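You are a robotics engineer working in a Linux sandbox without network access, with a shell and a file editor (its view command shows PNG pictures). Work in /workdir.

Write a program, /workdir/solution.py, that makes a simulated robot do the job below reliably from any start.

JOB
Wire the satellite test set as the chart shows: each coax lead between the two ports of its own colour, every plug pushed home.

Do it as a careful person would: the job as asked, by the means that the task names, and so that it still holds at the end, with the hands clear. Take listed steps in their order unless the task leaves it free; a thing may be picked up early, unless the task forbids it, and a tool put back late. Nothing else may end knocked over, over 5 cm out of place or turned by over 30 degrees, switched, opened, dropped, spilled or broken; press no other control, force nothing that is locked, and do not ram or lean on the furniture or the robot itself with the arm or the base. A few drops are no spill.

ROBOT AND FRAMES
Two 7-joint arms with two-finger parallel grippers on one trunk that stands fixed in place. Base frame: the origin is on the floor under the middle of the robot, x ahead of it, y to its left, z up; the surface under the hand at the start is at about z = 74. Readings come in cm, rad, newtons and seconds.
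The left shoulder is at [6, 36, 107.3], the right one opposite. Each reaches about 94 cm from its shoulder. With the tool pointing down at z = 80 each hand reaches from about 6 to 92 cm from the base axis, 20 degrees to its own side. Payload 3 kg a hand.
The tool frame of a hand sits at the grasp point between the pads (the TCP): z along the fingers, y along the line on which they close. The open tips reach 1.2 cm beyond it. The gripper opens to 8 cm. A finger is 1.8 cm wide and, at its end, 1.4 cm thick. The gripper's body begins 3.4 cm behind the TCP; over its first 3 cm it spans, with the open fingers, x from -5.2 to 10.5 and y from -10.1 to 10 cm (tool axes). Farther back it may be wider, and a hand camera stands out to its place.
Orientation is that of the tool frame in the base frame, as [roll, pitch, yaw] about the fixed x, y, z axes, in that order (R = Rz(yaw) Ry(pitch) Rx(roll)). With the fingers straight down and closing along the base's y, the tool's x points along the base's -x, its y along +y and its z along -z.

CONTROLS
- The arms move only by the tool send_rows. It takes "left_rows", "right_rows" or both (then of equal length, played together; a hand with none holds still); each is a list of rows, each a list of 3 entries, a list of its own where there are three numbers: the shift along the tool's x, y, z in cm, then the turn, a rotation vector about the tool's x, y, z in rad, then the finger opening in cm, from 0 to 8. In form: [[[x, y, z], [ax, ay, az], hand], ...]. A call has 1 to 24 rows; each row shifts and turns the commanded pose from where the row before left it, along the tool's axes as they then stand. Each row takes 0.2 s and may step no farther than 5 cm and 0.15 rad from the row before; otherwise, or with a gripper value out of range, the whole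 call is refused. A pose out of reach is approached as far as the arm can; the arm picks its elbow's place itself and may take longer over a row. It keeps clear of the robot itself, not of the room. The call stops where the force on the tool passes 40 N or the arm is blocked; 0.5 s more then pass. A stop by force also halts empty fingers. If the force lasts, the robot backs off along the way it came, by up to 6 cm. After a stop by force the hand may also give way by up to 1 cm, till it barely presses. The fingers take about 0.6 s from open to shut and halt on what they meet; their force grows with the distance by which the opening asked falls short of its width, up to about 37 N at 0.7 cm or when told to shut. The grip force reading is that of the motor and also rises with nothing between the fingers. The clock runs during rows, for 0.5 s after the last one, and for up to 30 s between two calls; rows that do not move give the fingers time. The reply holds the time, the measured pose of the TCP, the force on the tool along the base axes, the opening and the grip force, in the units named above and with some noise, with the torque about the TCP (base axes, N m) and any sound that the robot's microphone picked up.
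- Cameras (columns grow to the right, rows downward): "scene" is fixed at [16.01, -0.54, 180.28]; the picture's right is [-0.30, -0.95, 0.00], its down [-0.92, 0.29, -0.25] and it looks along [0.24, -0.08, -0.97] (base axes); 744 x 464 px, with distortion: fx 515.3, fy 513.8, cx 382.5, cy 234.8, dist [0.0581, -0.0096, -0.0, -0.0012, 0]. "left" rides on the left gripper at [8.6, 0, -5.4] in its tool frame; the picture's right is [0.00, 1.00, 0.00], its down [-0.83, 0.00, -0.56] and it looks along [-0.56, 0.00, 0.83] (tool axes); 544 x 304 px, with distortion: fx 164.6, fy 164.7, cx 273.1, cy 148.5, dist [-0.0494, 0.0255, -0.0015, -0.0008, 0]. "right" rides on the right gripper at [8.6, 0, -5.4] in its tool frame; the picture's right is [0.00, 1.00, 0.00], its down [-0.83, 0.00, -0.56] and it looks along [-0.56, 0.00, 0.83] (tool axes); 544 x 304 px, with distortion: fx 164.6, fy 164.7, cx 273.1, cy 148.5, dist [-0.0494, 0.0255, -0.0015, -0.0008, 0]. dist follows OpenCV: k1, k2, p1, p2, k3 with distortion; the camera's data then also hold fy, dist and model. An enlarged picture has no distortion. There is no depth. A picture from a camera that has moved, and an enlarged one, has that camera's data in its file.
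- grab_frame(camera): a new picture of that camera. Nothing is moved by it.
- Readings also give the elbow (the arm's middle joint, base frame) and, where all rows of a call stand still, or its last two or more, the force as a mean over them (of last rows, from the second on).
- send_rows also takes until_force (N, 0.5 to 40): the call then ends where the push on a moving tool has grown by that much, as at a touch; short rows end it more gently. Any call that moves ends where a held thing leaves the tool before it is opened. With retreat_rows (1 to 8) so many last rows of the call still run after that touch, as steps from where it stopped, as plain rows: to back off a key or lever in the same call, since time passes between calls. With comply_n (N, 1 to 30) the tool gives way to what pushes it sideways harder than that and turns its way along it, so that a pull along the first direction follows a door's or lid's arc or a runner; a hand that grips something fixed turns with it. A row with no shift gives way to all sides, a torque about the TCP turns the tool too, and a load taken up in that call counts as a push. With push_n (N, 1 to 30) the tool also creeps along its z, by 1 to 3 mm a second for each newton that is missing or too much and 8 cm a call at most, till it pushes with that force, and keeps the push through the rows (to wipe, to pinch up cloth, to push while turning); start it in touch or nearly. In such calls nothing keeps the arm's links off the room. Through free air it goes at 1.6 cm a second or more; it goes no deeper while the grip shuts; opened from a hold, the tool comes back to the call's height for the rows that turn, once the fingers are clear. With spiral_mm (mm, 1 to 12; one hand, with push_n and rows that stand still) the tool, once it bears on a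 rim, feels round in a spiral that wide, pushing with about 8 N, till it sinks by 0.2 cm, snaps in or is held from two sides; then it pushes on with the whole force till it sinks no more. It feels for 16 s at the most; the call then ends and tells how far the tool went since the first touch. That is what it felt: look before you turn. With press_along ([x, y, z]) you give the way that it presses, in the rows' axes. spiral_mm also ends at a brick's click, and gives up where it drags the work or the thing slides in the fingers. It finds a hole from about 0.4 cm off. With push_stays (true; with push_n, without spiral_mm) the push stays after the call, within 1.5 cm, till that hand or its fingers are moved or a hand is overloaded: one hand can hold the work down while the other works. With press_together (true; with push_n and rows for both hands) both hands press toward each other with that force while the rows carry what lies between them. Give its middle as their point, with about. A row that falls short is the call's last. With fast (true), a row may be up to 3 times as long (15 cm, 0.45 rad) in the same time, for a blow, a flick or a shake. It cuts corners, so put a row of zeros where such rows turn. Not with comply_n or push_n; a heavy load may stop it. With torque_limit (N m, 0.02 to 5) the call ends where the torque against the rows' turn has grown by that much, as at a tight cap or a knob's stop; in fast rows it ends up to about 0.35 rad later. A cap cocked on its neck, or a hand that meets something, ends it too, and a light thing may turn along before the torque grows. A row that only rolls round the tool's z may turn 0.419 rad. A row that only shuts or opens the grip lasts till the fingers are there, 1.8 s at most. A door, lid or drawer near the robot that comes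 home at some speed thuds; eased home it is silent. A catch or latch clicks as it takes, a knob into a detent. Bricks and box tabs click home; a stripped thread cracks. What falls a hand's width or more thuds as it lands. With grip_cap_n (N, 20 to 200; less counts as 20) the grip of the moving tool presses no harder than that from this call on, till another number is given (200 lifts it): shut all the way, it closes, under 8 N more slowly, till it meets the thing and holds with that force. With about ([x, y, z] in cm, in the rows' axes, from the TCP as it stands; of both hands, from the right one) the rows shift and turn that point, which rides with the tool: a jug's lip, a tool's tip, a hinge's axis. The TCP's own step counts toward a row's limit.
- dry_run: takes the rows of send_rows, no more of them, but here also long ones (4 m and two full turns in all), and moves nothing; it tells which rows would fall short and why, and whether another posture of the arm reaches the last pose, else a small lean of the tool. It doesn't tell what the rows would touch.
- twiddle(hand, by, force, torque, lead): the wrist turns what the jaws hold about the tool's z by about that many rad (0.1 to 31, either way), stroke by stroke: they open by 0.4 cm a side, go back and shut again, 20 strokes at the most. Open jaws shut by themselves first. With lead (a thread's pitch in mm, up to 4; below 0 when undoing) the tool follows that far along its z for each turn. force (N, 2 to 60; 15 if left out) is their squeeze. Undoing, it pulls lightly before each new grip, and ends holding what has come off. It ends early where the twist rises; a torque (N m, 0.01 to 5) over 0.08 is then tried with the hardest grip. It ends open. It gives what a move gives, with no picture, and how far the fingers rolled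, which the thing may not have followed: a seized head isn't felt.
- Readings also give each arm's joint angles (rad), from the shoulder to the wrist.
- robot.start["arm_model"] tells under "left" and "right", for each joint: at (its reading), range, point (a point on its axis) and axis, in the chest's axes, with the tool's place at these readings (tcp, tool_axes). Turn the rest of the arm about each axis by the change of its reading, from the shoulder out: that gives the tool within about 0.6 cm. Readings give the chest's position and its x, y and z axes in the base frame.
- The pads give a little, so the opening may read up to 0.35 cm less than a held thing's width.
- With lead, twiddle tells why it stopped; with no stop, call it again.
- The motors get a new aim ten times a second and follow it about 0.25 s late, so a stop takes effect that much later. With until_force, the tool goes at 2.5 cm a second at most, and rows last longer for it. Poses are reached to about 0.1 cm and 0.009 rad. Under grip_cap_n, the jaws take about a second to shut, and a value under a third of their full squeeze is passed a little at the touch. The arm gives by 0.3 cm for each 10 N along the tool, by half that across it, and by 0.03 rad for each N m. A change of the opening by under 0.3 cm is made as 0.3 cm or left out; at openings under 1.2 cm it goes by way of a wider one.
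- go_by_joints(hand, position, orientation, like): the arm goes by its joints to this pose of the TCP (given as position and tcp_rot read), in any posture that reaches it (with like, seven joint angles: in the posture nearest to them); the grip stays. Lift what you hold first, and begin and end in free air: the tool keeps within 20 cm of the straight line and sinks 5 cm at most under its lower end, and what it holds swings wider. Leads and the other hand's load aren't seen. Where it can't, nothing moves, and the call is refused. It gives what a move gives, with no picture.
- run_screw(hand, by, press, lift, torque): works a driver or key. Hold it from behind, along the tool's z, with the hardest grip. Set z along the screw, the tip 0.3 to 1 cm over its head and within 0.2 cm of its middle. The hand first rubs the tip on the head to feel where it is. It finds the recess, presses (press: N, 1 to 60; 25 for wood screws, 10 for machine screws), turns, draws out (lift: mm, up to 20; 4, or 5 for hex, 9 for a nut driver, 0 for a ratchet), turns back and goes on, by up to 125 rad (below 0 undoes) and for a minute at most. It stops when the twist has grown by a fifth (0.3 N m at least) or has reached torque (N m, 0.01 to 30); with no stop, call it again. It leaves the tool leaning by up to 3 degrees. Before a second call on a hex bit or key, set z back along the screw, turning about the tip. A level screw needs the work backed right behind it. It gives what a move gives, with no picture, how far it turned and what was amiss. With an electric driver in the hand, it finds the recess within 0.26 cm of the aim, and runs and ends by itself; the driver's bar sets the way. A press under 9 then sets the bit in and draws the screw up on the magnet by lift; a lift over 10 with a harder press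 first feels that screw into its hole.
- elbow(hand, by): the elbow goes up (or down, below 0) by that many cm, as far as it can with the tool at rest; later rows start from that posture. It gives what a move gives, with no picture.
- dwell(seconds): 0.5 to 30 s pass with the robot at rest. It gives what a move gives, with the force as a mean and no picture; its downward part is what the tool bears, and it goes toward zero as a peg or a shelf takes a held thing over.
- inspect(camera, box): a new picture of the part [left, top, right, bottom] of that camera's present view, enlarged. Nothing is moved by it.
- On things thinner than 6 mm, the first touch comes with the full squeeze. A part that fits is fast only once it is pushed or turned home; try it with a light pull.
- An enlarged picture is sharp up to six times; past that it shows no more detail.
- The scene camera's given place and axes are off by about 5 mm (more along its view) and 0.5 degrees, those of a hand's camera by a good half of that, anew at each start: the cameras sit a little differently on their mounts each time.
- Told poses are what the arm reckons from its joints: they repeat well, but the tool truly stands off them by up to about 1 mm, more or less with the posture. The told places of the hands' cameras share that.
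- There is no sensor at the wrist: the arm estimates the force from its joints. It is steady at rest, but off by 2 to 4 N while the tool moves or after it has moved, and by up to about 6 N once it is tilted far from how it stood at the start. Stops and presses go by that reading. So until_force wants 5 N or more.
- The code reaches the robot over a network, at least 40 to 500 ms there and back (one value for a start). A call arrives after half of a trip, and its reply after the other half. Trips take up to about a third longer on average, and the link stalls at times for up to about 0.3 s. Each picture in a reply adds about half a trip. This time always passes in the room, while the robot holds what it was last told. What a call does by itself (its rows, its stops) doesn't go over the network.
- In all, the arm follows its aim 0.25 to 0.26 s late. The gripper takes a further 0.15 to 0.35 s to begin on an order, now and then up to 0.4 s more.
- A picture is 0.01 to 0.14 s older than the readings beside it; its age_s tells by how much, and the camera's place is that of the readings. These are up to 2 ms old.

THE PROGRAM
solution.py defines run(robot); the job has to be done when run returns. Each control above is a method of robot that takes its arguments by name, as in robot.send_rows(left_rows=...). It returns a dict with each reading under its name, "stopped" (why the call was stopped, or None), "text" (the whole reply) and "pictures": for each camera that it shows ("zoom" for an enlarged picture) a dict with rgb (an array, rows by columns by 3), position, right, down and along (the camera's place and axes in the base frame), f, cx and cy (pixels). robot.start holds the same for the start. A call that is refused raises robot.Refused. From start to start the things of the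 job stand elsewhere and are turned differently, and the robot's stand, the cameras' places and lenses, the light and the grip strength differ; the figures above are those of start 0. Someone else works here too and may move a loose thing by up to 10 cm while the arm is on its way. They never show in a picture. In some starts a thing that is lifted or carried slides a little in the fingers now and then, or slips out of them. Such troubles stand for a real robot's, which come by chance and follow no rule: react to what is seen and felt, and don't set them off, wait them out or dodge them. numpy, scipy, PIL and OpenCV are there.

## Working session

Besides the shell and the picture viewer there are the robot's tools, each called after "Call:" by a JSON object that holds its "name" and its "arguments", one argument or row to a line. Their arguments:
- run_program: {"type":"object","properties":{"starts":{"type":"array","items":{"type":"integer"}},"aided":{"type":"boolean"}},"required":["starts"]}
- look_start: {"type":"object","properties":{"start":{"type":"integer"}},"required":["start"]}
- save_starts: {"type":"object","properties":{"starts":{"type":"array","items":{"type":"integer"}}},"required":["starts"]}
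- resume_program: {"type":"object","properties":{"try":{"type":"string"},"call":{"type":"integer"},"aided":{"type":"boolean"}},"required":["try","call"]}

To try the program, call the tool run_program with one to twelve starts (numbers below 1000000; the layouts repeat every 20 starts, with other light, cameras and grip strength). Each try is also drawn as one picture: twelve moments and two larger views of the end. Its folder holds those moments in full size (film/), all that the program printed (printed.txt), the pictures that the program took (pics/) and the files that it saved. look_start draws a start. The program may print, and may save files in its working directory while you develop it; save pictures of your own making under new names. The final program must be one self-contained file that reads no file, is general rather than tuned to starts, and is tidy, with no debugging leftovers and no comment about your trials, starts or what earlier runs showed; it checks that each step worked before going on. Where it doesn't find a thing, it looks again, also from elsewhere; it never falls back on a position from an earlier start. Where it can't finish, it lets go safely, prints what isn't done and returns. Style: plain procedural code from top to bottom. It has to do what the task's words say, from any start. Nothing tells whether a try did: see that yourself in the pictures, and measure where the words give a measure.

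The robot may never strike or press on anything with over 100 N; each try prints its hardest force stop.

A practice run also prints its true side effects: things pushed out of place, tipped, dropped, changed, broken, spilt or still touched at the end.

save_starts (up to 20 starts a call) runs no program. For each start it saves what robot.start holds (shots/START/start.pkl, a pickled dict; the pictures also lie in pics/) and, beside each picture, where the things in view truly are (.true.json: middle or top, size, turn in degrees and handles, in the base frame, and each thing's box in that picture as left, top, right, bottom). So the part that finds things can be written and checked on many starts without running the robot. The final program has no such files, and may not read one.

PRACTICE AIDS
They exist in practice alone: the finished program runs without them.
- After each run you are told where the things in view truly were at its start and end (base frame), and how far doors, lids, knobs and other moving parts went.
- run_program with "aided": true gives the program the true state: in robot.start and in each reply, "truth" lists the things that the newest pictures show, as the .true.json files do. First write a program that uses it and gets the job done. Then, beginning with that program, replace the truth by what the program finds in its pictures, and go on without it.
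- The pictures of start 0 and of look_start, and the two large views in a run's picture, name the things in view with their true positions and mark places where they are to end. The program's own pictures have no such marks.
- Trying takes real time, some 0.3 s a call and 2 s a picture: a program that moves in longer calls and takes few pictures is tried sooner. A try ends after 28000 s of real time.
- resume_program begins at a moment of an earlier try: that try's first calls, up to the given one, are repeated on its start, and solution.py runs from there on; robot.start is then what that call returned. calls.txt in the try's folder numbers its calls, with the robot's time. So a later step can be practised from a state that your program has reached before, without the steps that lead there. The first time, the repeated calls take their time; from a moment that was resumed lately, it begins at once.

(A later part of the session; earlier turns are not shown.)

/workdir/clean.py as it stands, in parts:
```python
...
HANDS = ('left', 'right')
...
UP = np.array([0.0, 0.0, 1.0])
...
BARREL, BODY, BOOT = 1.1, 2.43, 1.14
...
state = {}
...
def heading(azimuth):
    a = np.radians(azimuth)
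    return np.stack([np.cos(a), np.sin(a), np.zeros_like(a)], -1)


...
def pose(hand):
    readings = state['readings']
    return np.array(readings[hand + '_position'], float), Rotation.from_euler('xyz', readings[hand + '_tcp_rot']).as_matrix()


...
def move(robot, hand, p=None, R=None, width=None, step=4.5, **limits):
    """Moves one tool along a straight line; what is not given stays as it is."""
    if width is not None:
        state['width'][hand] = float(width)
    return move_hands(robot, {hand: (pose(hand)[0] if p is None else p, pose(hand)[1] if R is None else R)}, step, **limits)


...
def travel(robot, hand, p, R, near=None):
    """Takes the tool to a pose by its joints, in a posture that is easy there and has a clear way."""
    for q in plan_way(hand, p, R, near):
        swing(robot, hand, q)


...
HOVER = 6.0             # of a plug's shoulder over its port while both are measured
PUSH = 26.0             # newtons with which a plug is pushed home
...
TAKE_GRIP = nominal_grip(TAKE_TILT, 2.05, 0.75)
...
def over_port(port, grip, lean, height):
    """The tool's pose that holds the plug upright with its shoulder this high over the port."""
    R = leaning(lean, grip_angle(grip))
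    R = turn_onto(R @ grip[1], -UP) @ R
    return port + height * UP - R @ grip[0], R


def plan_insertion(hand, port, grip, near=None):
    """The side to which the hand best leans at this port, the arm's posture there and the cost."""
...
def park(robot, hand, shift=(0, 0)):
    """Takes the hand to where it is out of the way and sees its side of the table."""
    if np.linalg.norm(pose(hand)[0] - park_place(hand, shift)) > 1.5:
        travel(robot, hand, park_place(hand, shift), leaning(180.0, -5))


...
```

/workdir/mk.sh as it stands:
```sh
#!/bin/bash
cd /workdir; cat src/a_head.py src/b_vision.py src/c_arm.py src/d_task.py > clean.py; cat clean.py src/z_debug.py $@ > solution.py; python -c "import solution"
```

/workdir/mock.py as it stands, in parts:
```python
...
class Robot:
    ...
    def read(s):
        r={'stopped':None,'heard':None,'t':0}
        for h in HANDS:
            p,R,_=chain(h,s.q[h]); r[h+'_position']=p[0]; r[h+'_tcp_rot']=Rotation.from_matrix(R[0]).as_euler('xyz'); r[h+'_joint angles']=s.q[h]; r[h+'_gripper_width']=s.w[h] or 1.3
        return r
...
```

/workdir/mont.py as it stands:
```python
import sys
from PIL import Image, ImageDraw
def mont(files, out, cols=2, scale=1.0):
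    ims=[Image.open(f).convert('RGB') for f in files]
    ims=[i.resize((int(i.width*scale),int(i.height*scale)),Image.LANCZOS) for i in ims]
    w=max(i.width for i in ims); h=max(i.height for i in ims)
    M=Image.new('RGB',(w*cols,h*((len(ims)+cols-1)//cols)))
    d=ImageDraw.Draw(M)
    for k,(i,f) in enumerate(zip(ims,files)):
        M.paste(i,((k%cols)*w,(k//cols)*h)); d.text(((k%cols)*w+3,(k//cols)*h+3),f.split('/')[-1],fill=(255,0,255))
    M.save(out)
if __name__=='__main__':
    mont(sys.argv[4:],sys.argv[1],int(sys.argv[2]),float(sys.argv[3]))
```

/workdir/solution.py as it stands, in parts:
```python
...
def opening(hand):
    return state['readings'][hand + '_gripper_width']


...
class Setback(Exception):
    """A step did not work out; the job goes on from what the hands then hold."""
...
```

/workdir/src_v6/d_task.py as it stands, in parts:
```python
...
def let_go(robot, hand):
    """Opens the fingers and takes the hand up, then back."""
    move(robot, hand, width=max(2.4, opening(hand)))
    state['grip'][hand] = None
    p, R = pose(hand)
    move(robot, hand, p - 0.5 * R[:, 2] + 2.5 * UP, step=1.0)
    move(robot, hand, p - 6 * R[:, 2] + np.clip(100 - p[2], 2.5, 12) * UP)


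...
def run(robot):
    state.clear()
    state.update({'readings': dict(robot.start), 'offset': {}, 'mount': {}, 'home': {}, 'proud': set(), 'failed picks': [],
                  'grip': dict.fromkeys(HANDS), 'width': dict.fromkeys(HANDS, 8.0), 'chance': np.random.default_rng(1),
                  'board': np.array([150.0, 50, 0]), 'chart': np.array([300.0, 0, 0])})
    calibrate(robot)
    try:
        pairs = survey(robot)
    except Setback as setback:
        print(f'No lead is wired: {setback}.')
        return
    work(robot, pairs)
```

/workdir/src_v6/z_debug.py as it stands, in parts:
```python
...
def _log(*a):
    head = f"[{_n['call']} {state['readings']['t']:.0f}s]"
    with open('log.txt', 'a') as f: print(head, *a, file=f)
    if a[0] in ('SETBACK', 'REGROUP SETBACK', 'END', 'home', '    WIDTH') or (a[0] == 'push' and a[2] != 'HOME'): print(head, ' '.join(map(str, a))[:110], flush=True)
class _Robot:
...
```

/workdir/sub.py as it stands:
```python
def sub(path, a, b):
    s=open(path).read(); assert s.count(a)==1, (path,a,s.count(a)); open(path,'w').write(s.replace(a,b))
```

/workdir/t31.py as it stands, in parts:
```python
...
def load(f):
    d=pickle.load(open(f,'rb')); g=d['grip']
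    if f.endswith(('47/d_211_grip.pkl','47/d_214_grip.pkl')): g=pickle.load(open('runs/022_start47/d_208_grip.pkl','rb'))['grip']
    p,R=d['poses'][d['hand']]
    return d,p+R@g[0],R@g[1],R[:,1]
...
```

```bash
cd /workdir; python - <<'E'
import glob,re,numpy as np
rows=[]
for f in sorted(glob.glob('runs/02[5-9]_*/log.txt')+glob.glob('runs/03[03]_*/log.txt')):
    prev=None
    for l in open(f):
        m=re.search(r'push (\w+) (\w+) lean ([\d.]+) shoulder-aim \[(.*?)\] ahead/aside of found \[(.*?)\]',l)
        if m:
            lean=np.radians(float(m[3])); e=np.array(m[4].split(),float); a=np.array(m[5].split(),float)
            h=np.array([np.cos(lean),np.sin(lean)]); s=np.array([-h[1],h[0]])
            first=prev!='MISSED'
            rows.append((m[1]=='left',m[2]=='HOME',m[2]=='MISSED',first,e[:2]@h,e[:2]@s,e[2],*a))
            prev=m[2]
        elif ' port ' in l: prev=None
R=np.array(rows,float)
print(len(R))
for left in (1,0):
    for first in (1,0):
        k=(R[:,0]==left)&(R[:,3]==first)
        print('left' if left else 'right','first' if first else 'retry',k.sum(),'home',R[k,1].sum(),'missed',R[k,2].sum())
        for nm,kk in (('home',k&(R[:,1]==1)),('miss',k&(R[:,2]==1))):
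            if kk.sum(): print('   ',nm,'err ahead/aside mean',R[kk,4:6].mean(0).round(3),'sd',R[kk,4:6].std(0).round(3),' pos',R[kk,7:9].mean(0).round(3),R[kk,7:9].std(0).round(3))
k=(R[:,3]==0)&(R[:,1]==1); print(R[k][:,[0,7,8]].round(2).tolist())
E
```

```text
324
left first 134 home 120.0 missed 14.0
    home err ahead/aside mean [ 0.003 -0.006] sd [0.054 0.032]  pos [ 0.192 -0.007] [0.053 0.032]
    miss err ahead/aside mean [ 0.004 -0.001] sd [0.047 0.047]  pos [ 0.195 -0.004] [0.047 0.046]
left retry 19 home 10.0 missed 8.0
    home err ahead/aside mean [-0.043 -0.003] sd [0.041 0.035]  pos [ 0.254 -0.004] [0.129 0.034]
    miss err ahead/aside mean [-0.01  -0.007] sd [0.086 0.056]  pos [ 0.226 -0.009] [0.272 0.055]
right first 147 home 129.0 missed 15.0
    home err ahead/aside mean [0.001 0.007] sd [0.052 0.032]  pos [0.191 0.007] [0.052 0.032]
    miss err ahead/aside mean [-0.039 -0.03 ] sd [0.096 0.075]  pos [ 0.15  -0.029] [0.097 0.074]
right retry 24 home 6.0 missed 13.0
    home err ahead/aside mean [-0.031 -0.006] sd [0.049 0.039]  pos [ 0.19  -0.007] [0.188 0.037]
    miss err ahead/aside mean [-0.046  0.01 ] sd [0.043 0.068]  pos [0.213 0.022] [0.174 0.066]
[[1.0, 0.28, -0.0], [0.0, -0.15, 0.0], [1.0, 0.39, -0.06], [1.0, -0.03, -0.01], [0.0, 0.32, 0.04], [1.0, 0.29, -0.04], [1.0, 0.33, -0.01], [0.0, 0.03, -0.07], [0.0, 0.32, -0.03], [0.0, 0.37, 0.03], [1.0, 0.3, -0.02], [1.0, 0.04, -0.0], [0.0, 0.25, -0.01], [1.0, 0.33, 0.03], [1.0, 0.29, 0.07], [1.0, 0.32, 0.0]]
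```

```bash
cd /workdir; python - <<'E'
import glob,pickle
print(sorted({pickle.load(open(f,'rb'))[h+'_gripper_width'] for f in glob.glob('shots/*/start.pkl') for h in ('left','right')}))
E
cat > /tmp/z_hover.py <<'E'

def work(robot, pairs):
    rng = np.random.default_rng(0)
    res = {}
    for hand in HANDS:
        state['width'][hand] = 1.5
        for colour in pairs:
            port = pairs[colour][hand] + 4 * UP
            lean, q, cost = plan_insertion(hand, pairs[colour][hand], TAKE_GRIP)
            B = np.array([heading(lean), heading(lean + 90), UP])
            for variant in ('A', 'B', 'C'):
                travel(robot, hand, *over_port(port + rng.uniform(-.3, .3, 3), TAKE_GRIP, lean + 2, HOVER), q)
                goal = lambda h, d=0: over_port(port + d * B[0], TAKE_GRIP, lean, h)
                def err(h, d=0):
                    p, R = pose(hand); return B @ (p + R @ TAKE_GRIP[0] - port - d * B[0] - h * UP)
                out = []
                for d in (0, 0.18, -0.18):
                    if variant == 'C': move(robot, hand, *goal(BARREL + 1.2, d))
                    move(robot, hand, *goal(BARREL + 0.4, d), **({'step': 0.3} if variant == 'C' else {})); e1 = err(BARREL + 0.4, d)
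                    if variant == 'B': move(robot, hand, *goal(BARREL + 0.4, d))
                    e2 = err(BARREL + 0.4, d)
                    p, R = pose(hand); pe, Re = goal(-1.2, d)
                    move(robot, hand, p + (pe - p) * 0.6 / 2.7, R, step=0.2, until_force=PUSH); e3 = err(BARREL - 0.2, d)
                    res.setdefault((variant, d), []).append(np.r_[e1[:2], e2[:2], e3[:2]])
        park(robot, hand)
    for k, v in res.items():
        v = np.array(v); print(k, 'mean', v.mean(0).round(3), 'sd', v.std(0).round(3))
E
cat clean.py /tmp/z_hover.py > solution.py
```

```text
[7.99, 8.0, 8.01, 8.02]
```

Call:
{"name": "run_program", "arguments": {
  "starts": [0,3],
  "aided": true
}}

```text
start 0: the program ran to its end; ended at 453 s after 279 calls; force stops 0; side effects: none; picture: runs/034_start0/film.png
truly, at the start (base frame, cm): black coax lead middle [65.3, 26.2, 74.3]; black coax plug middle [59.9, 16.4, 74.7], turned -17.0 degrees; black coax plug middle [64.5, 15.1, 74.7], turned -17.0 degrees; green coax lead middle [43.4, 28.6, 74.3]; green coax plug middle [40.0, 18.0, 74.7], turned -5.0 degrees; green coax plug middle [44.8, 17.6, 74.7], turned -5.0 degrees; red coax lead middle [54.0, 27.5, 74.3]; red coax plug middle [50.6, 16.8, 74.7], turned -5.0 degrees; red coax plug middle [55.4, 16.4, 74.7], turned -5.0 degrees; yellow coax lead middle [69.0, -45.4, 74.3]; yellow coax plug middle [62.6, -36.2, 74.7], turned 22.0 degrees; yellow coax plug middle [67.1, -34.4, 74.7], turned 22.0 degrees; white coax lead middle [45.0, -49.2, 74.3]; white coax plug middle [44.4, -38.0, 74.7], turned -9.0 degrees; white coax plug middle [49.1, -38.8, 74.7], turned -9.0 degrees; wiring chart middle [78.2, -3.4, 87.3], turned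 -87.0 degrees
truly, at the end (base frame, cm): black coax lead middle [65.3, 26.2, 74.3]; black coax plug middle [59.9, 16.4, 74.7], turned -17.0 degrees; black coax plug middle [64.5, 15.1, 74.7], turned -17.0 degrees; green coax lead middle [43.4, 28.6, 74.3]; green coax plug middle [40.0, 18.0, 74.7], turned -5.0 degrees; green coax plug middle [44.8, 17.6, 74.7], turned -5.0 degrees; red coax lead middle [54.0, 27.5, 74.3]; red coax plug middle [50.6, 16.8, 74.7], turned -5.0 degrees; red coax plug middle [55.4, 16.4, 74.7], turned -5.0 degrees; yellow coax lead middle [69.0, -45.4, 74.3]; yellow coax plug middle [62.6, -36.2, 74.7], turned 22.0 degrees; yellow coax plug middle [67.1, -34.4, 74.7], turned 22.0 degrees; white coax lead middle [45.0, -49.2, 74.3]; white coax plug middle [44.4, -38.0, 74.7], turned -9.0 degrees; white coax plug middle [49.1, -38.8, 74.7], turned -9.0 degrees
('A', 0) mean [-0.004  0.023 -0.004  0.023  0.004 -0.011] sd [0.051 0.065 0.051 0.065 0.039 0.029]
('A', 0.18) mean [ 0.016 -0.003  0.016 -0.003 -0.004  0.025] sd [0.041 0.041 0.041 0.041 0.028 0.031]
('A', -0.18) mean [ 0.007 -0.031  0.007 -0.031 -0.01  -0.012] sd [0.059 0.027 0.059 0.027 0.043 0.028]
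('B', 0) mean [-0.021  0.022  0.006 -0.005 -0.004 -0.002] sd [0.043 0.054 0.057 0.045 0.037 0.05 ]
('B', 0.18) mean [ 0.009 -0.008  0.006 -0.014 -0.014 -0.028] sd [0.043 0.053 0.045 0.059 0.026 0.05 ]
('B', -0.18) mean [ 0.026  0.007 -0.007  0.035 -0.021  0.026] sd [0.039 0.053 0.041 0.038 0.029 0.045]
('C', 0) mean [ 0.012  0.014  0.012  0.014  0.001 -0.004] sd [0.035 0.057 0.035 0.057 0.027 0.034]
('C', 0.18) mean [ 0.025 -0.014  0.025 -0.014  0.01   0.003] sd [0.035 0.039 0.035 0.039 0.02  0.026]
('C', -0.18) mean [-0.029  0.004 -0.029  0.004 -0.022  0.007] sd [0.035 0.02  0.035 0.02  0.035 0.023]

start 3: the program ran to its end; ended at 346 s after 277 calls; force stops 0; side effects: none; picture: runs/034_start3/film.png
truly, at the start (base frame, cm): black coax lead middle [69.3, 38.4, 74.3]; black coax plug middle [64.1, 28.5, 74.7], turned -15.0 degrees; black coax plug middle [68.8, 27.3, 74.7], turned -15.0 degrees; green coax lead middle [38.6, 35.1, 74.3]; green coax plug middle [38.9, 24.0, 74.7], turned 14.0 degrees; green coax plug middle [43.6, 25.2, 74.7], turned 14.0 degrees; red coax lead middle [51.9, 40.1, 74.3]; red coax plug middle [53.6, 29.1, 74.7], turned 21.0 degrees; red coax plug middle [58.0, 30.8, 74.7], turned 21.0 degrees; yellow coax lead middle [71.0, -35.6, 74.3]; yellow coax plug middle [67.9, -24.9, 74.7], turned 4.0 degrees; yellow coax plug middle [72.7, -24.6, 74.7], turned 4.0 degrees; white coax lead middle [53.3, -37.9, 74.3]; white coax plug middle [52.9, -26.8, 74.7], turned -10.0 degrees; white coax plug middle [57.6, -27.6, 74.7], turned -10.0 degrees
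truly, at the end (base frame, cm): black coax lead middle [69.3, 38.4, 74.3]; black coax plug middle [64.1, 28.5, 74.7], turned -15.0 degrees; black coax plug middle [68.8, 27.3, 74.7], turned -15.0 degrees; green coax lead middle [38.6, 35.1, 74.3]; green coax plug middle [38.9, 24.0, 74.7], turned 14.0 degrees; green coax plug middle [43.6, 25.2, 74.7], turned 14.0 degrees; red coax lead middle [51.9, 40.1, 74.3]; red coax plug middle [53.6, 29.1, 74.7], turned 21.0 degrees; red coax plug middle [58.0, 30.8, 74.7], turned 21.0 degrees; yellow coax lead middle [71.0, -35.6, 74.3]; yellow coax plug middle [67.9, -24.9, 74.7], turned 4.0 degrees; yellow coax plug middle [72.7, -24.6, 74.7], turned 4.0 degrees; white coax lead middle [53.3, -37.9, 74.3]; white coax plug middle [52.9, -26.8, 74.7], turned -10.0 degrees; white coax plug middle [57.6, -27.6, 74.7], turned -10.0 degrees
('A', 0) mean [-0.041  0.    -0.041  0.    -0.004 -0.004] sd [0.056 0.042 0.056 0.042 0.035 0.044]
('A', 0.18) mean [ 0.006  0.002  0.006  0.002 -0.012  0.005] sd [0.02  0.04  0.02  0.04  0.03  0.036]
('A', -0.18) mean [ 0.011  0.002  0.011  0.002  0.006 -0.004] sd [0.022 0.044 0.022 0.044 0.036 0.049]
('B', 0) mean [-0.025 -0.009  0.007  0.023  0.001  0.003] sd [0.032 0.063 0.024 0.032 0.038 0.031]
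('B', 0.18) mean [-0.009 -0.004  0.021  0.01   0.012  0.003] sd [0.038 0.035 0.02  0.028 0.034 0.037]
('B', -0.18) mean [ 0.029  0.003 -0.025 -0.003 -0.023  0.005] sd [0.035 0.066 0.039 0.055 0.026 0.041]
('C', 0) mean [ 0.036  0.003  0.036  0.003  0.026 -0.014] sd [0.041 0.051 0.041 0.051 0.03  0.044]
('C', 0.18) mean [-0.021 -0.019 -0.021 -0.019 -0.03  -0.   ] sd [0.04  0.069 0.04  0.069 0.048 0.048]
('C', -0.18) mean [-0.008 -0.017 -0.008 -0.017 -0.022  0.002] sd [0.023 0.03  0.023 0.03  0.023 0.061]
```

```bash
cd /workdir; python - <<'E'
from sub import sub
sub('src/d_task.py', "    move(robot, hand, width=max(2.4, opening(hand)))\n", "    move(robot, hand, width=np.clip(opening(hand), 2.4, 8.0))\n")
sub('src/d_task.py', """                  'grip': dict.fromkeys(HANDS), 'width': dict.fromkeys(HANDS, 8.0), 'chance': np.random.default_rng(1),
                  'board': np.array([150.0, 50, 0]), 'chart': np.array([300.0, 0, 0])})
""", """                  'grip': dict.fromkeys(HANDS), 'width': dict.fromkeys(HANDS, 8.0), 'chance': np.random.default_rng(1)})
    # Till the survey has found them, the board and the chart count as being far out of the arms' way.
    state.update({'board': np.array([150.0, 50, 0]), 'chart': np.array([300.0, 0, 0])})
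""")
E
cat > /tmp/z_fuzz.py <<'E'

_fz = {'rng': None, 'n': 0, 'first': True, 'off': {}}
def _roll(p):
    if _fz['rng'] is None: _fz['rng'] = np.random.default_rng(int(abs(pose('left')[0].sum() * 1000)) + int(state['offset']['left'][0] * 1e6) % 1000)
    hit = state.get('lead') and _fz['n'] < 7 and _fz['rng'].random() < p
    _fz['n'] += bool(hit)
    return hit
def _fail_after(name, p, text):
    f = globals()[name]
    def g(*a, **k):
        r = f(*a, **k)
        if (name == 'look_at_lying_plug' and _fz.pop('first', None)) or _roll(p): raise Setback('injected ' + text)
        return r
    globals()[name] = g
def _fail_before(name, p, text):
    f = globals()[name]
    def g(*a, **k):
        if _roll(p): raise Setback('injected ' + text + ' from ' + _sys._getframe(1).f_code.co_name)
        return f(*a, **k)
    globals()[name] = g
_fail_after('look_at_lying_plug', 0.1, 'moved')
_fail_after('go_down_at_plug', 0.1, 'came down')
_fail_after('reach', 0.02, 'held up')
_fail_before('travel', 0.04, 'no way')
_fail_after('measure_port', 0.06, 'hidden')
_fail_after('find_hanging_plug', 0.08, 'not seen')
E
./mk.sh /tmp/z_fuzz.py; python - <<'E'
s=open('/workdir/solution.py').read()
s=s.replace("if a[0] in ('SETBACK', 'REGROUP SETBACK', 'END', 'home', '    WIDTH') or (a[0] == 'push' and a[2] != 'HOME'): print","if a[0] in ('SETBACK', 'REGROUP SETBACK', 'END', 'REFUSED'): print")
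open('/workdir/solution.py','w').write(s)
E
```

```text
(no output)
```

Call:
{"name": "run_program", "arguments": {
  "starts": [41,42,43,44,45,46,47,48],
  "aided": true
}}

```text
start 41: the program ran to its end; ended at 514 s after 275 calls; force stops 0; side effects: none; picture: runs/035_start41/film.png
truly, at the start (base frame, cm): black coax lead middle [60.9, 48.7, 74.3]; black coax plug middle [61.0, 37.6, 74.7], turned 13.0 degrees; black coax plug middle [65.6, 38.6, 74.7], turned 13.0 degrees; green coax lead middle [37.8, 49.1, 74.3]; green coax plug middle [38.0, 38.0, 74.7], turned 13.0 degrees; green coax plug middle [42.7, 39.1, 74.7], turned 13.0 degrees; red coax lead middle [51.0, 50.6, 74.3]; red coax plug middle [48.4, 39.7, 74.7], turned -1.0 degrees; red coax plug middle [53.2, 39.6, 74.7], turned -1.0 degrees; yellow coax lead middle [64.9, -25.9, 74.3]; yellow coax plug middle [57.6, -17.4, 74.7], turned 28.0 degrees; yellow coax plug middle [61.9, -15.1, 74.7], turned 28.0 degrees; white coax lead middle [40.5, -24.7, 74.3]; white coax plug middle [42.6, -13.8, 74.7], turned -23.0 degrees; white coax plug middle [47.0, -15.7, 74.7], turned -23.0 degrees; wiring chart middle [84.3, 0.1, 87.3], turned -87.0 degrees
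truly, at the end (base frame, cm): black coax lead middle [64.8, 12.9, 82.0]; black coax plug middle [60.4, 21.3, 81.5], turned 128.0 degrees; black coax plug middle [59.7, 4.3, 79.1], turned -27.0 degrees; green coax lead middle [55.2, 8.2, 86.2]; green coax plug middle [59.7, -2.9, 79.1], turned -10.0 degrees; green coax plug middle [56.8, 21.3, 81.5], turned 127.0 degrees; red coax lead middle [61.7, 16.9, 83.0]; red coax plug middle [53.3, 21.3, 81.5], turned 138.0 degrees; red coax plug middle [59.7, 7.9, 79.1], turned -53.0 degrees; yellow coax lead middle [51.4, 10.0, 81.6]; yellow coax plug middle [49.6, 21.3, 81.5], turned -108.0 degrees; yellow coax plug middle [59.7, 0.7, 79.1], turned 112.0 degrees; white coax lead middle [48.2, 0.3, 86.3]; white coax plug middle [43.9, 8.5, 79.5], turned -123.0 degrees; white coax plug middle [55.7, -2.9, 79.1], turned 83.0 degrees
[11 19s] SETBACK red injected moved
[25 40s] SETBACK red injected no way from lift_to_hang
[40 75s] REFUSED go_by_joints it found no way there; nothing moved
[106 212s] SETBACK black injected no way from park
[120 235s] SETBACK yellow injected no way from lift_to_hang
[150 294s] SETBACK yellow injected hidden
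[189 364s] SETBACK green injected no way from find_hanging_plug
[190 366s] SETBACK green injected no way from lift_to_hang

start 42: the program ran to its end; ended at 541 s after 288 calls; force stops 0; side effects: none; picture: runs/035_start42/film.png
truly, at the start (base frame, cm): black coax lead middle [57.7, 46.7, 74.5]; black coax plug middle [57.8, 35.5, 74.7], turned 10.0 degrees; black coax plug middle [62.4, 36.6, 74.7], turned 14.0 degrees; green coax lead middle [34.9, 49.2, 74.3]; green coax plug middle [34.2, 38.1, 74.7], turned 8.0 degrees; green coax plug middle [38.9, 38.8, 74.7], turned 9.0 degrees; red coax lead middle [53.2, 45.6, 74.3]; red coax plug middle [45.9, 37.1, 74.7], turned -28.0 degrees; red coax plug middle [50.1, 34.8, 74.7], turned -28.0 degrees; yellow coax lead middle [57.1, -30.2, 74.3]; yellow coax plug middle [52.2, -20.1, 74.7], turned 13.0 degrees; yellow coax plug middle [56.9, -19.0, 74.7], turned 13.0 degrees; white coax lead middle [44.0, -27.1, 74.3]; white coax plug middle [42.5, -16.1, 74.7], turned -5.0 degrees; white coax plug middle [47.3, -16.5, 74.7], turned -5.0 degrees; wiring chart middle [74.7, 6.8, 87.3], turned -96.0 degrees
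truly, at the end (base frame, cm): black coax lead middle [60.1, 12.6, 82.2]; black coax plug middle [55.4, 21.3, 81.5], turned 123.0 degrees; black coax plug middle [54.7, 4.3, 79.1], turned -59.0 degrees; green coax lead middle [57.0, 9.6, 83.4]; green coax plug middle [51.8, 21.3, 81.5], turned 127.0 degrees; green coax plug middle [54.7, -2.9, 79.1], turned -36.0 degrees; red coax lead middle [56.3, 16.9, 82.4]; red coax plug middle [48.2, 21.3, 81.5], turned 134.0 degrees; red coax plug middle [54.7, 7.9, 79.1], turned -31.0 degrees; yellow coax lead middle [47.4, 10.3, 81.4]; yellow coax plug middle [44.6, 21.3, 81.5], turned -132.0 degrees; yellow coax plug middle [54.7, 0.7, 79.1], turned 84.0 degrees; white coax lead middle [42.4, -0.1, 85.7]; white coax plug middle [38.9, 8.5, 79.5], turned -112.0 degrees; white coax plug middle [50.7, -2.9, 79.1], turned 82.0 degrees
[11 18s] SETBACK red injected moved
[14 22s] REGROUP SETBACK injected no way from park
[75 144s] SETBACK black injected not seen
[93 180s] REFUSED go_by_joints it found no way there; nothing moved
[128 250s] SETBACK yellow injected held up
[131 253s] REGROUP SETBACK injected no way from park
[174 334s] SETBACK green injected came down
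[193 372s] SETBACK green injected not seen
[213 414s] SETBACK green injected hidden

start 43: the program ran to its end; ended at 695 s after 319 calls; force stops 0; side effects: none; picture: runs/035_start43/film.png
truly, at the start (base frame, cm): black coax lead middle [69.3, 38.4, 74.3]; black coax plug middle [64.1, 28.5, 74.7], turned -15.0 degrees; black coax plug middle [68.8, 27.3, 74.7], turned -15.0 degrees; green coax lead middle [38.6, 35.1, 74.3]; green coax plug middle [38.9, 24.0, 74.7], turned 14.0 degrees; green coax plug middle [43.6, 25.2, 74.7], turned 14.0 degrees; red coax lead middle [51.9, 40.1, 74.3]; red coax plug middle [53.6, 29.1, 74.7], turned 21.0 degrees; red coax plug middle [58.0, 30.8, 74.7], turned 21.0 degrees; yellow coax lead middle [71.0, -35.6, 74.3]; yellow coax plug middle [67.9, -24.9, 74.7], turned 4.0 degrees; yellow coax plug middle [72.7, -24.6, 74.7], turned 4.0 degrees; white coax lead middle [53.3, -37.9, 74.3]; white coax plug middle [52.9, -26.8, 74.7], turned -10.0 degrees; white coax plug middle [57.6, -27.6, 74.7], turned -10.0 degrees
truly, at the end (base frame, cm): black coax lead middle [60.2, 2.5, 82.8]; black coax plug middle [64.7, -5.7, 79.1], turned -29.0 degrees; black coax plug middle [65.4, 11.3, 81.5], turned 128.0 degrees; green coax lead middle [59.8, -1.1, 83.5]; green coax plug middle [64.7, -12.9, 79.1], turned -8.0 degrees; green coax plug middle [61.8, 11.3, 81.5], turned 127.0 degrees; red coax lead middle [66.3, 6.8, 82.6]; red coax plug middle [58.2, 11.3, 81.5], turned 127.0 degrees; red coax plug middle [64.7, -2.1, 79.1], turned -50.0 degrees; yellow coax lead middle [63.8, 2.8, 83.8]; yellow coax plug middle [64.7, -9.3, 79.1], turned 83.0 degrees; yellow coax plug middle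 [54.6, 11.3, 81.5], turned -98.0 degrees; white coax lead middle [58.7, -3.5, 83.3]; white coax plug middle [60.7, -12.9, 79.1], turned 78.0 degrees; white coax plug middle [48.9, -1.5, 79.5], turned -83.0 degrees
[11 20s] SETBACK red injected moved
[20 37s] SETBACK red injected moved
[41 81s] SETBACK red injected came down
[89 194s] SETBACK red injected no way from measure_port
[134 295s] SETBACK black injected no way from park
[140 304s] SETBACK black injected hidden
[197 439s] SETBACK green injected held up
[207 459s] SETBACK green injected held up

start 44: the program ran to its end; ended at 536 s after 288 calls; force stops 0; side effects: none; picture: runs/035_start44/film.png
truly, at the start (base frame, cm): black coax lead middle [68.1, 27.5, 74.3]; black coax plug middle [68.1, 16.3, 74.7], turned 12.0 degrees; black coax plug middle [72.8, 17.4, 74.7], turned 12.0 degrees; green coax lead middle [42.2, 27.4, 74.3]; green coax plug middle [43.6, 16.3, 74.7], turned 20.0 degrees; green coax plug middle [48.2, 17.9, 74.7], turned 20.0 degrees; red coax lead middle [59.5, 30.9, 74.3]; red coax plug middle [54.7, 20.8, 74.7], turned -13.0 degrees; red coax plug middle [59.4, 19.7, 74.7], turned -13.0 degrees; yellow coax lead middle [64.3, -48.8, 74.3]; yellow coax plug middle [61.3, -38.0, 74.7], turned 3.0 degrees; yellow coax plug middle [66.1, -37.8, 74.7], turned 3.0 degrees; white coax lead middle [56.8, -48.1, 74.3]; white coax plug middle [50.4, -39.1, 74.7], turned 23.0 degrees; white coax plug middle [54.8, -37.2, 74.7], turned 23.0 degrees; wiring chart middle [85.6, -21.8, 87.3], turned -101.0 degrees
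truly, at the end (base frame, cm): black coax lead middle [70.2, -7.2, 81.8]; black coax plug middle [65.4, 1.3, 81.5], turned 128.0 degrees; black coax plug middle [64.7, -15.7, 79.1], turned -68.0 degrees; green coax lead middle [60.0, -11.1, 82.3]; green coax plug middle [64.7, -22.8, 79.1], turned -16.0 degrees; green coax plug middle [61.8, 1.3, 81.5], turned 126.0 degrees; red coax lead middle [66.0, -3.1, 82.1]; red coax plug middle [58.2, 1.3, 81.5], turned 127.0 degrees; red coax plug middle [64.7, -12.1, 79.1], turned -31.0 degrees; yellow coax lead middle [63.6, -7.2, 83.6]; yellow coax plug middle [64.7, -19.3, 79.1], turned 77.0 degrees; yellow coax plug middle [54.6, 1.3, 81.5], turned -92.0 degrees; white coax lead middle [58.5, -13.8, 81.4]; white coax plug middle [60.7, -22.9, 79.1], turned 77.0 degrees; white coax plug middle [48.9, -11.5, 79.5], turned -83.0 degrees; wiring chart middle [85.6, -21.8, 87.3], turned -101.0 degrees
[11 17s] SETBACK red injected moved
[20 31s] SETBACK red injected moved
[59 107s] SETBACK red injected no way from measure_port
[101 180s] SETBACK black injected no way from lift_to_hang
[148 268s] SETBACK yellow injected no way from lift_to_hang
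[228 436s] SETBACK white injected moved
[243 460s] SETBACK white injected no way from lift_to_hang
[274 526s] SETBACK white injected no way from park

start 45: the program ran to its end; ended at 586 s after 301 calls; force stops 0; side effects: none; picture: runs/035_start45/film.png
truly, at the start (base frame, cm): black coax lead middle [70.5, 39.4, 74.3]; black coax plug middle [66.1, 29.1, 74.7], turned -10.0 degrees; black coax plug middle [70.9, 28.2, 74.7], turned -10.0 degrees; green coax lead middle [44.5, 43.3, 74.3]; green coax plug middle [43.4, 32.2, 74.7], turned 7.0 degrees; green coax plug middle [48.1, 32.7, 74.7], turned 7.0 degrees; red coax lead middle [62.0, 40.3, 74.3]; red coax plug middle [55.8, 31.0, 74.7], turned -22.0 degrees; red coax plug middle [60.2, 29.3, 74.7], turned -22.0 degrees; yellow coax lead middle [63.8, -33.5, 74.3]; yellow coax plug middle [67.4, -22.9, 74.7], turned -31.0 degrees; yellow coax plug middle [71.5, -25.4, 74.7], turned -31.0 degrees; white coax lead middle [49.7, -31.3, 74.3]; white coax plug middle [49.1, -20.2, 74.7], turned -10.0 degrees; white coax plug middle [53.9, -21.0, 74.7], turned -10.0 degrees; wiring chart middle [87.4, 10.0, 87.3], turned -95.0 degrees
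truly, at the end (base frame, cm): black coax lead middle [70.6, 7.3, 84.0]; black coax plug middle [65.4, 16.3, 81.5], turned 128.0 degrees; black coax plug middle [64.7, -0.7, 79.1], turned -72.0 degrees; green coax lead middle [59.9, 4.0, 82.4]; green coax plug middle [64.7, -7.9, 79.1], turned -9.0 degrees; green coax plug middle [61.8, 16.3, 81.5], turned 130.0 degrees; red coax lead middle [66.7, 11.4, 84.1]; red coax plug middle [58.2, 16.3, 81.5], turned 132.0 degrees; red coax plug middle [64.7, 2.9, 79.1], turned -74.0 degrees; yellow coax lead middle [57.3, 5.1, 81.6]; yellow coax plug middle [54.6, 16.3, 81.5], turned -141.0 degrees; yellow coax plug middle [64.7, -4.3, 79.1], turned 77.0 degrees; white coax lead middle [58.7, 1.1, 81.8]; white coax plug middle [60.7, -7.9, 79.1], turned 82.0 degrees; white coax plug middle [48.9, 3.5, 79.5], turned -88.0 degrees
[11 18s] SETBACK red injected moved
[47 88s] SETBACK red injected no way from park
[53 96s] SETBACK red injected hidden
[68 130s] SETBACK black injected held up
[77 149s] SETBACK black injected moved
[90 171s] SETBACK black the plug is no longer where it was seen
[149 289s] SETBACK black injected no way from park
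[158 306s] SETBACK yellow injected moved
[249 486s] SETBACK white injected no way from go_down_at_plug

start 46: the program ran to its end; ended at 634 s after 311 calls; force stops 0; side effects: none; picture: runs/035_start46/film.png
truly, at the start (base frame, cm): black coax lead middle [64.2, 25.1, 74.3]; black coax plug middle [64.3, 13.9, 74.7], turned 13.0 degrees; black coax plug middle [69.0, 15.0, 74.7], turned 13.0 degrees; green coax lead middle [46.1, 30.8, 74.3]; green coax plug middle [43.8, 19.9, 74.7], turned 0.0 degrees; green coax plug middle [48.6, 20.0, 74.7], turned 0.0 degrees; red coax lead middle [55.4, 26.6, 74.3]; red coax plug middle [53.2, 15.6, 74.7], turned 1.0 degrees; red coax plug middle [58.0, 15.7, 74.7], turned 1.0 degrees; yellow coax lead middle [61.5, -50.7, 74.3]; yellow coax plug middle [58.4, -40.0, 74.7], turned 3.0 degrees; yellow coax plug middle [63.2, -39.8, 74.7], turned 3.0 degrees; white coax lead middle [47.7, -47.8, 74.3]; white coax plug middle [46.6, -36.7, 74.7], turned -7.0 degrees; white coax plug middle [51.4, -37.3, 74.7], turned -7.0 degrees
truly, at the end (base frame, cm): black coax lead middle [59.9, -7.3, 82.8]; black coax plug middle [64.7, -15.7, 79.1], turned -36.0 degrees; black coax plug middle [65.4, 1.3, 81.5], turned 129.0 degrees; green coax lead middle [60.2, -11.8, 86.1]; green coax plug middle [64.7, -22.9, 79.1], turned -22.0 degrees; green coax plug middle [61.8, 1.3, 81.5], turned 128.0 degrees; red coax lead middle [66.8, -3.7, 85.3]; red coax plug middle [58.2, 1.3, 81.5], turned 128.0 degrees; red coax plug middle [64.8, -12.1, 79.1], turned -71.0 degrees; yellow coax lead middle [57.1, -10.3, 83.1]; yellow coax plug middle [54.6, 1.3, 81.5], turned -120.0 degrees; yellow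 coax plug middle [64.7, -19.3, 79.1], turned 82.0 degrees; white coax lead middle [52.3, -20.3, 83.7]; white coax plug middle [48.9, -11.5, 79.5], turned -104.0 degrees; white coax plug middle [60.7, -22.9, 79.1], turned 77.0 degrees
[11 19s] SETBACK red injected moved
[67 141s] SETBACK black injected held up
[123 257s] SETBACK yellow injected moved
[230 483s] SETBACK white injected held up
[239 499s] SETBACK white injected moved
[242 504s] REGROUP SETBACK injected no way from park
[280 586s] SETBACK white injected no way from measure_port

start 47: the program ran to its end; ended at 548 s after 296 calls; force stops 0; side effects: none; picture: runs/035_start47/film.png
truly, at the start (base frame, cm): black coax lead middle [67.0, 35.1, 74.3]; black coax plug middle [62.5, 24.9, 74.7], turned -11.0 degrees; black coax plug middle [67.2, 23.9, 74.7], turned -11.0 degrees; green coax lead middle [42.7, 34.0, 74.3]; green coax plug middle [36.9, 24.1, 74.7], turned -26.0 degrees; green coax plug middle [41.0, 23.4, 74.7], turned -18.0 degrees; red coax lead middle [49.6, 29.8, 74.3]; red coax plug middle [47.9, 18.8, 74.7], turned 3.0 degrees; red coax plug middle [52.7, 19.1, 74.7], turned 5.0 degrees; yellow coax lead middle [57.0, -43.7, 74.3]; yellow coax plug middle [61.0, -33.4, 74.7], turned -34.0 degrees; yellow coax plug middle [65.0, -36.0, 74.7], turned -34.0 degrees; white coax lead middle [37.0, -42.4, 74.3]; white coax plug middle [38.9, -31.5, 74.7], turned -22.0 degrees; white coax plug middle [43.4, -33.3, 74.7], turned -22.0 degrees; wiring chart middle [79.6, -6.4, 87.3], turned -96.0 degrees
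truly, at the end (base frame, cm): black coax lead middle [65.6, -2.7, 84.0]; black coax plug middle [60.4, 6.3, 81.5], turned 128.0 degrees; black coax plug middle [59.7, -10.7, 79.1], turned -74.0 degrees; green coax lead middle [55.5, -6.8, 86.6]; green coax plug middle [59.7, -17.9, 79.1], turned -12.0 degrees; green coax plug middle [56.8, 6.3, 81.5], turned 128.0 degrees; red coax lead middle [61.8, 1.5, 84.0]; red coax plug middle [53.2, 6.3, 81.5], turned 134.0 degrees; red coax plug middle [59.7, -7.0, 79.1], turned -73.0 degrees; yellow coax lead middle [52.4, -4.7, 81.4]; yellow coax plug middle [49.6, 6.3, 81.5], turned -130.0 degrees; yellow coax plug middle [59.7, -14.3, 79.1], turned 78.0 degrees; white coax lead middle [47.4, -15.2, 84.2]; white coax plug middle [43.9, -6.5, 79.5], turned -107.0 degrees; white coax plug middle [55.7, -17.9, 79.1], turned 77.0 degrees
[4 3s] SETBACK red injected no way from park
[13 20s] SETBACK red injected moved
[16 24s] REGROUP SETBACK injected no way from park
[113 209s] SETBACK yellow injected moved
[166 314s] SETBACK green injected came down
[217 410s] SETBACK white injected moved
[228 431s] SETBACK white injected came down

start 48: the program ran to its end; ended at 749 s after 353 calls; force stops 0; side effects: none; picture: runs/035_start48/film.png
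truly, at the start (base frame, cm): black coax lead middle [70.7, 41.0, 74.3]; black coax plug middle [66.4, 30.7, 74.7], turned -11.0 degrees; black coax plug middle [71.1, 29.8, 74.7], turned -11.0 degrees; green coax lead middle [34.3, 39.0, 74.3]; green coax plug middle [36.1, 28.0, 74.7], turned 22.0 degrees; green coax plug middle [40.6, 29.8, 74.7], turned 22.0 degrees; red coax lead middle [52.6, 43.0, 74.3]; red coax plug middle [52.5, 31.9, 74.7], turned 12.0 degrees; red coax plug middle [57.2, 32.8, 74.7], turned 12.0 degrees; yellow coax lead middle [59.3, -35.8, 74.3]; yellow coax plug middle [57.7, -24.8, 74.7], turned -4.0 degrees; yellow coax plug middle [62.5, -25.2, 74.7], turned -4.0 degrees; white coax lead middle [43.1, -36.4, 74.3]; white coax plug middle [45.6, -25.5, 74.7], turned -25.0 degrees; white coax plug middle [50.0, -27.6, 74.7], turned -25.0 degrees; wiring chart middle [80.4, -3.9, 87.3], turned -101.0 degrees
truly, at the end (base frame, cm): black coax lead middle [54.9, 7.7, 82.3]; black coax plug middle [59.7, -0.7, 79.1], turned -33.0 degrees; black coax plug middle [60.4, 16.3, 81.5], turned 127.0 degrees; green coax lead middle [53.9, 4.0, 82.5]; green coax plug middle [59.7, -8.0, 79.1], turned -7.0 degrees; green coax plug middle [56.8, 16.4, 81.5], turned 78.0 degrees; red coax lead middle [61.6, 11.7, 83.2]; red coax plug middle [53.2, 16.3, 81.5], turned 133.0 degrees; red coax plug middle [59.7, 2.9, 79.1], turned -53.0 degrees; yellow coax lead middle [52.1, 5.0, 82.4]; yellow coax plug middle [49.6, 16.3, 81.5], turned -121.0 degrees; yellow coax plug middle [59.7, -4.3, 79.1], turned 82.0 degrees; white coax lead middle [47.3, -5.1, 85.1]; white coax plug middle [43.9, 3.5, 79.5], turned -123.0 degrees; white coax plug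 middle [55.7, -7.9, 79.1], turned 88.0 degrees
[9 10s] SETBACK red injected no way from go_down_at_plug
[14 27s] SETBACK red injected moved
[78 160s] SETBACK black the plug is no longer where it was seen
[182 389s] SETBACK green injected no way from lift_to_hang
[199 431s] SETBACK green injected hidden
[213 456s] SETBACK green injected hidden
[224 476s] END event send_rows pop None
[252 541s] SETBACK green injected hidden
[263 561s] END event send_rows pop None
```

```bash
cd /workdir; cp clean.py solution.py; grep -E "found black|plan pick|SETBACK|lying" runs/035_start48/log.txt | sed -n 3,16p | cut -c1-230; grep -E "found black|SETBACK black" runs/035_start45/log.txt | cut -c1-230; grep -h "found black" runs/033*/log.txt runs/035*/log.txt | cut -c1-150; ls runs/032_start113/pics | grep png | sed -n 16,46p | tr '\n' ' '
```

```text
[12 10s] plan pick left [52.56 30.63 74.69] -50.0 lean -79 at [52.17 32.59 75.54] width 2.8
[14 27s] lying [52.68 30.57 74.69] -78
[14 27s] SETBACK red injected moved
[21 35s] plan pick left [52.57 30.62 74.69] shove lean 101 at [53.11 27.98 75.45] width 0
[23 44s] lying [52.82 30.75 74.69] -78
[31 56s] plan pick left [51.25 35.31 74.69] -50.0 lean -64 at [50.36 37.1  75.54] width 2.8
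[33 65s] lying [51.43 35.22 74.69] -63
[76 146s] found black [([60.9, 20.1, 80.9], -100, 0.42)]
[76 146s] plan pick left [60.86 20.09 80.89] -50.0 lean -100 at [61.21 22.06 81.74] width 2.8
[78 160s] SETBACK black the plug is no longer where it was seen
[90 168s] found black [([60.9, 20.1, 80.9], -100, 0.36), ([70.4, 28.6, 74.7], -104, 0.29)]
[90 168s] plan pick left [70.43 28.61 74.69] -50.0 lean -104 at [70.91 30.56 75.54] width 2.8
[92 188s] lying [70.87 28.58 74.69] -100
[132 270s] plan pick right [ 62.36 -24.02  74.69] -50.0 lean 86 at [ 62.21 -26.01  75.54] width 2.8
[65 113s] found black [([70.5, 27.0, 74.7], -103, 0.44), ([65.8, 27.8, 74.7], -103, 0.44)]
[68 130s] SETBACK black injected held up
[75 136s] found black [([70.5, 27.0, 74.7], -103, 0.42), ([65.8, 27.8, 74.7], -103, 0.38)]
[77 149s] SETBACK black injected moved
[88 156s] found black [([70.5, 27.0, 74.7], -103, 0.37), ([65.8, 27.8, 74.7], -103, 0.37), ([66.0, 4.6, 78.4], 110, 0.27)]
[90 171s] SETBACK black the plug is no longer where it was seen
[101 178s] found black [([70.5, 27.0, 74.7], -103, 0.38), ([65.8, 27.9, 74.7], -103, 0.37)]
[111 206s] found black [([66.4, 32.4, 74.7], -84, 0.5), ([70.5, 27.0, 74.7], -103, 0.35)]
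[149 289s] SETBACK black injected no way from park
[61 120s] found black [([69.2, 13.8, 74.7], -77, 0.52), ([64.5, 12.7, 74.7], -76, 0.49)]
[50 102s] found black [([62.1, 23.9, 74.7], -104, 0.42), ([66.7, 22.9, 74.7], -104, 0.33)]
[60 116s] found black [([57.7, 25.3, 74.7], -65, 0.52), ([61.9, 27.2, 74.7], -68, 0.42)]
[53 111s] found black [([61.3, 32.7, 74.7], -118, 0.51), ([65.6, 30.7, 74.7], -118, 0.49)]
[60 122s] found black [([61.0, 14.1, 74.7], -92, 0.5), ([65.5, 13.9, 74.7], -95, 0.42)]
[63 131s] found black [([67.0, 30.9, 74.7], -99, 0.52), ([71.5, 30.1, 74.7], -98, 0.34)]
[51 91s] found black [([66.9, 38.5, 74.7], -104, 0.49), ([71.6, 37.5, 74.7], -105, 0.38)]
[51 102s] found black [([57.0, 22.4, 74.7], -23, 0.47), ([59.9, 28.1, 74.7], -14, 0.42)]
[68 110s] found black [([60.9, 36.3, 74.7], -79, 0.34), ([65.5, 37.4, 74.7], -80, 0.27)]
[63 108s] found black [([57.9, 34.3, 74.7], -79, 0.5), ([62.5, 35.4, 74.7], -78, 0.42)]
[105 213s] found black [([68.2, 26.1, 74.7], -108, 0.34), ([63.6, 27.4, 74.7], -108, 0.34)]
[93 161s] found black [([68.3, 15.2, 74.7], -78, 0.48), ([72.8, 16.2, 74.7], -80, 0.37)]
[65 113s] found black [([70.5, 27.0, 74.7], -103, 0.44), ([65.8, 27.8, 74.7], -103, 0.44)]
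[75 136s] found black [([70.5, 27.0, 74.7], -103, 0.42), ([65.8, 27.8, 74.7], -103, 0.38)]
[88 156s] found black [([70.5, 27.0, 74.7], -103, 0.37), ([65.8, 27.8, 74.7], -103, 0.37), ([66.0, 4.6, 78.4], 110, 0.27)]
[101 178s] found black [([70.5, 27.0, 74.7], -103, 0.38), ([65.8, 27.9, 74.7], -103, 0.37)]
[111 206s] found black [([66.4, 32.4, 74.7], -84, 0.5), ([70.5, 27.0, 74.7], -103, 0.35)]
[64 124s] found black [([64.3, 13.0, 74.7], -77, 0.42), ([68.8, 14.1, 74.7], -80, 0.3)]
[79 148s] found black [([64.4, 13.0, 74.7], -77, 0.35), ([68.8, 14.1, 74.7], -79, 0.34), ([60.5, 3.7, 80.9], -75, 0.31)]
[69 107s] found black [([62.0, 23.7, 74.7], -105, 0.37), ([66.7, 22.7, 74.7], -105, 0.33)]
[76 146s] found black [([60.9, 20.1, 80.9], -100, 0.42)]
[90 168s] found black [([60.9, 20.1, 80.9], -100, 0.36), ([70.4, 28.6, 74.7], -104, 0.29)]
042_zoom.png 053_zoom.png 054_zoom.png 063_left.png 065_right.png 066_zoom.png 067_zoom.png 069_zoom.png 070_zoom.png 073_zoom.png 079_left.png 080_right.png 081_zoom.png 083_zoom.png 084_zoom.png 085_zoom.png 086_zoom.png 088_zoom.png 091_zoom.png 096_left.png 097_right.png 099_zoom.png 100_zoom.png 101_zoom.png 102_zoom.png 103_zoom.png 105_zoom.png 107_zoom.png 121_zoom.png 123_zoom.png 125_zoom.png 
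```

```bash
cd /workdir/runs/032_start113/pics; python ../../../mont.py /tmp/m113.png 3 0.8 063_left.png 066_zoom.png 067_zoom.png 069_zoom.png 070_zoom.png 073_zoom.png 081_zoom.png 091_zoom.png 107_zoom.png; ls ../../035_start45/pics | grep png | sed -n 20,62p | tr '\n' ' '
```

```text
053_zoom.png 068_zoom.png 070_zoom.png 071_zoom.png 080_left.png 082_right.png 083_zoom.png 086_zoom.png 093_left.png 094_right.png 095_zoom.png 098_zoom.png 104_left.png 105_right.png 106_zoom.png 108_zoom.png 109_zoom.png 110_zoom.png 111_zoom.png 114_zoom.png 119_left.png 120_right.png 122_zoom.png 123_zoom.png 124_zoom.png 125_zoom.png 126_zoom.png 129_zoom.png 136_left.png 137_right.png 138_zoom.png 140_zoom.png 152_zoom.png 155_zoom.png 157_zoom.png 161_zoom.png 162_zoom.png 165_zoom.png 166_zoom.png 175_zoom.png 176_zoom.png 187_left.png 188_right.png 
```

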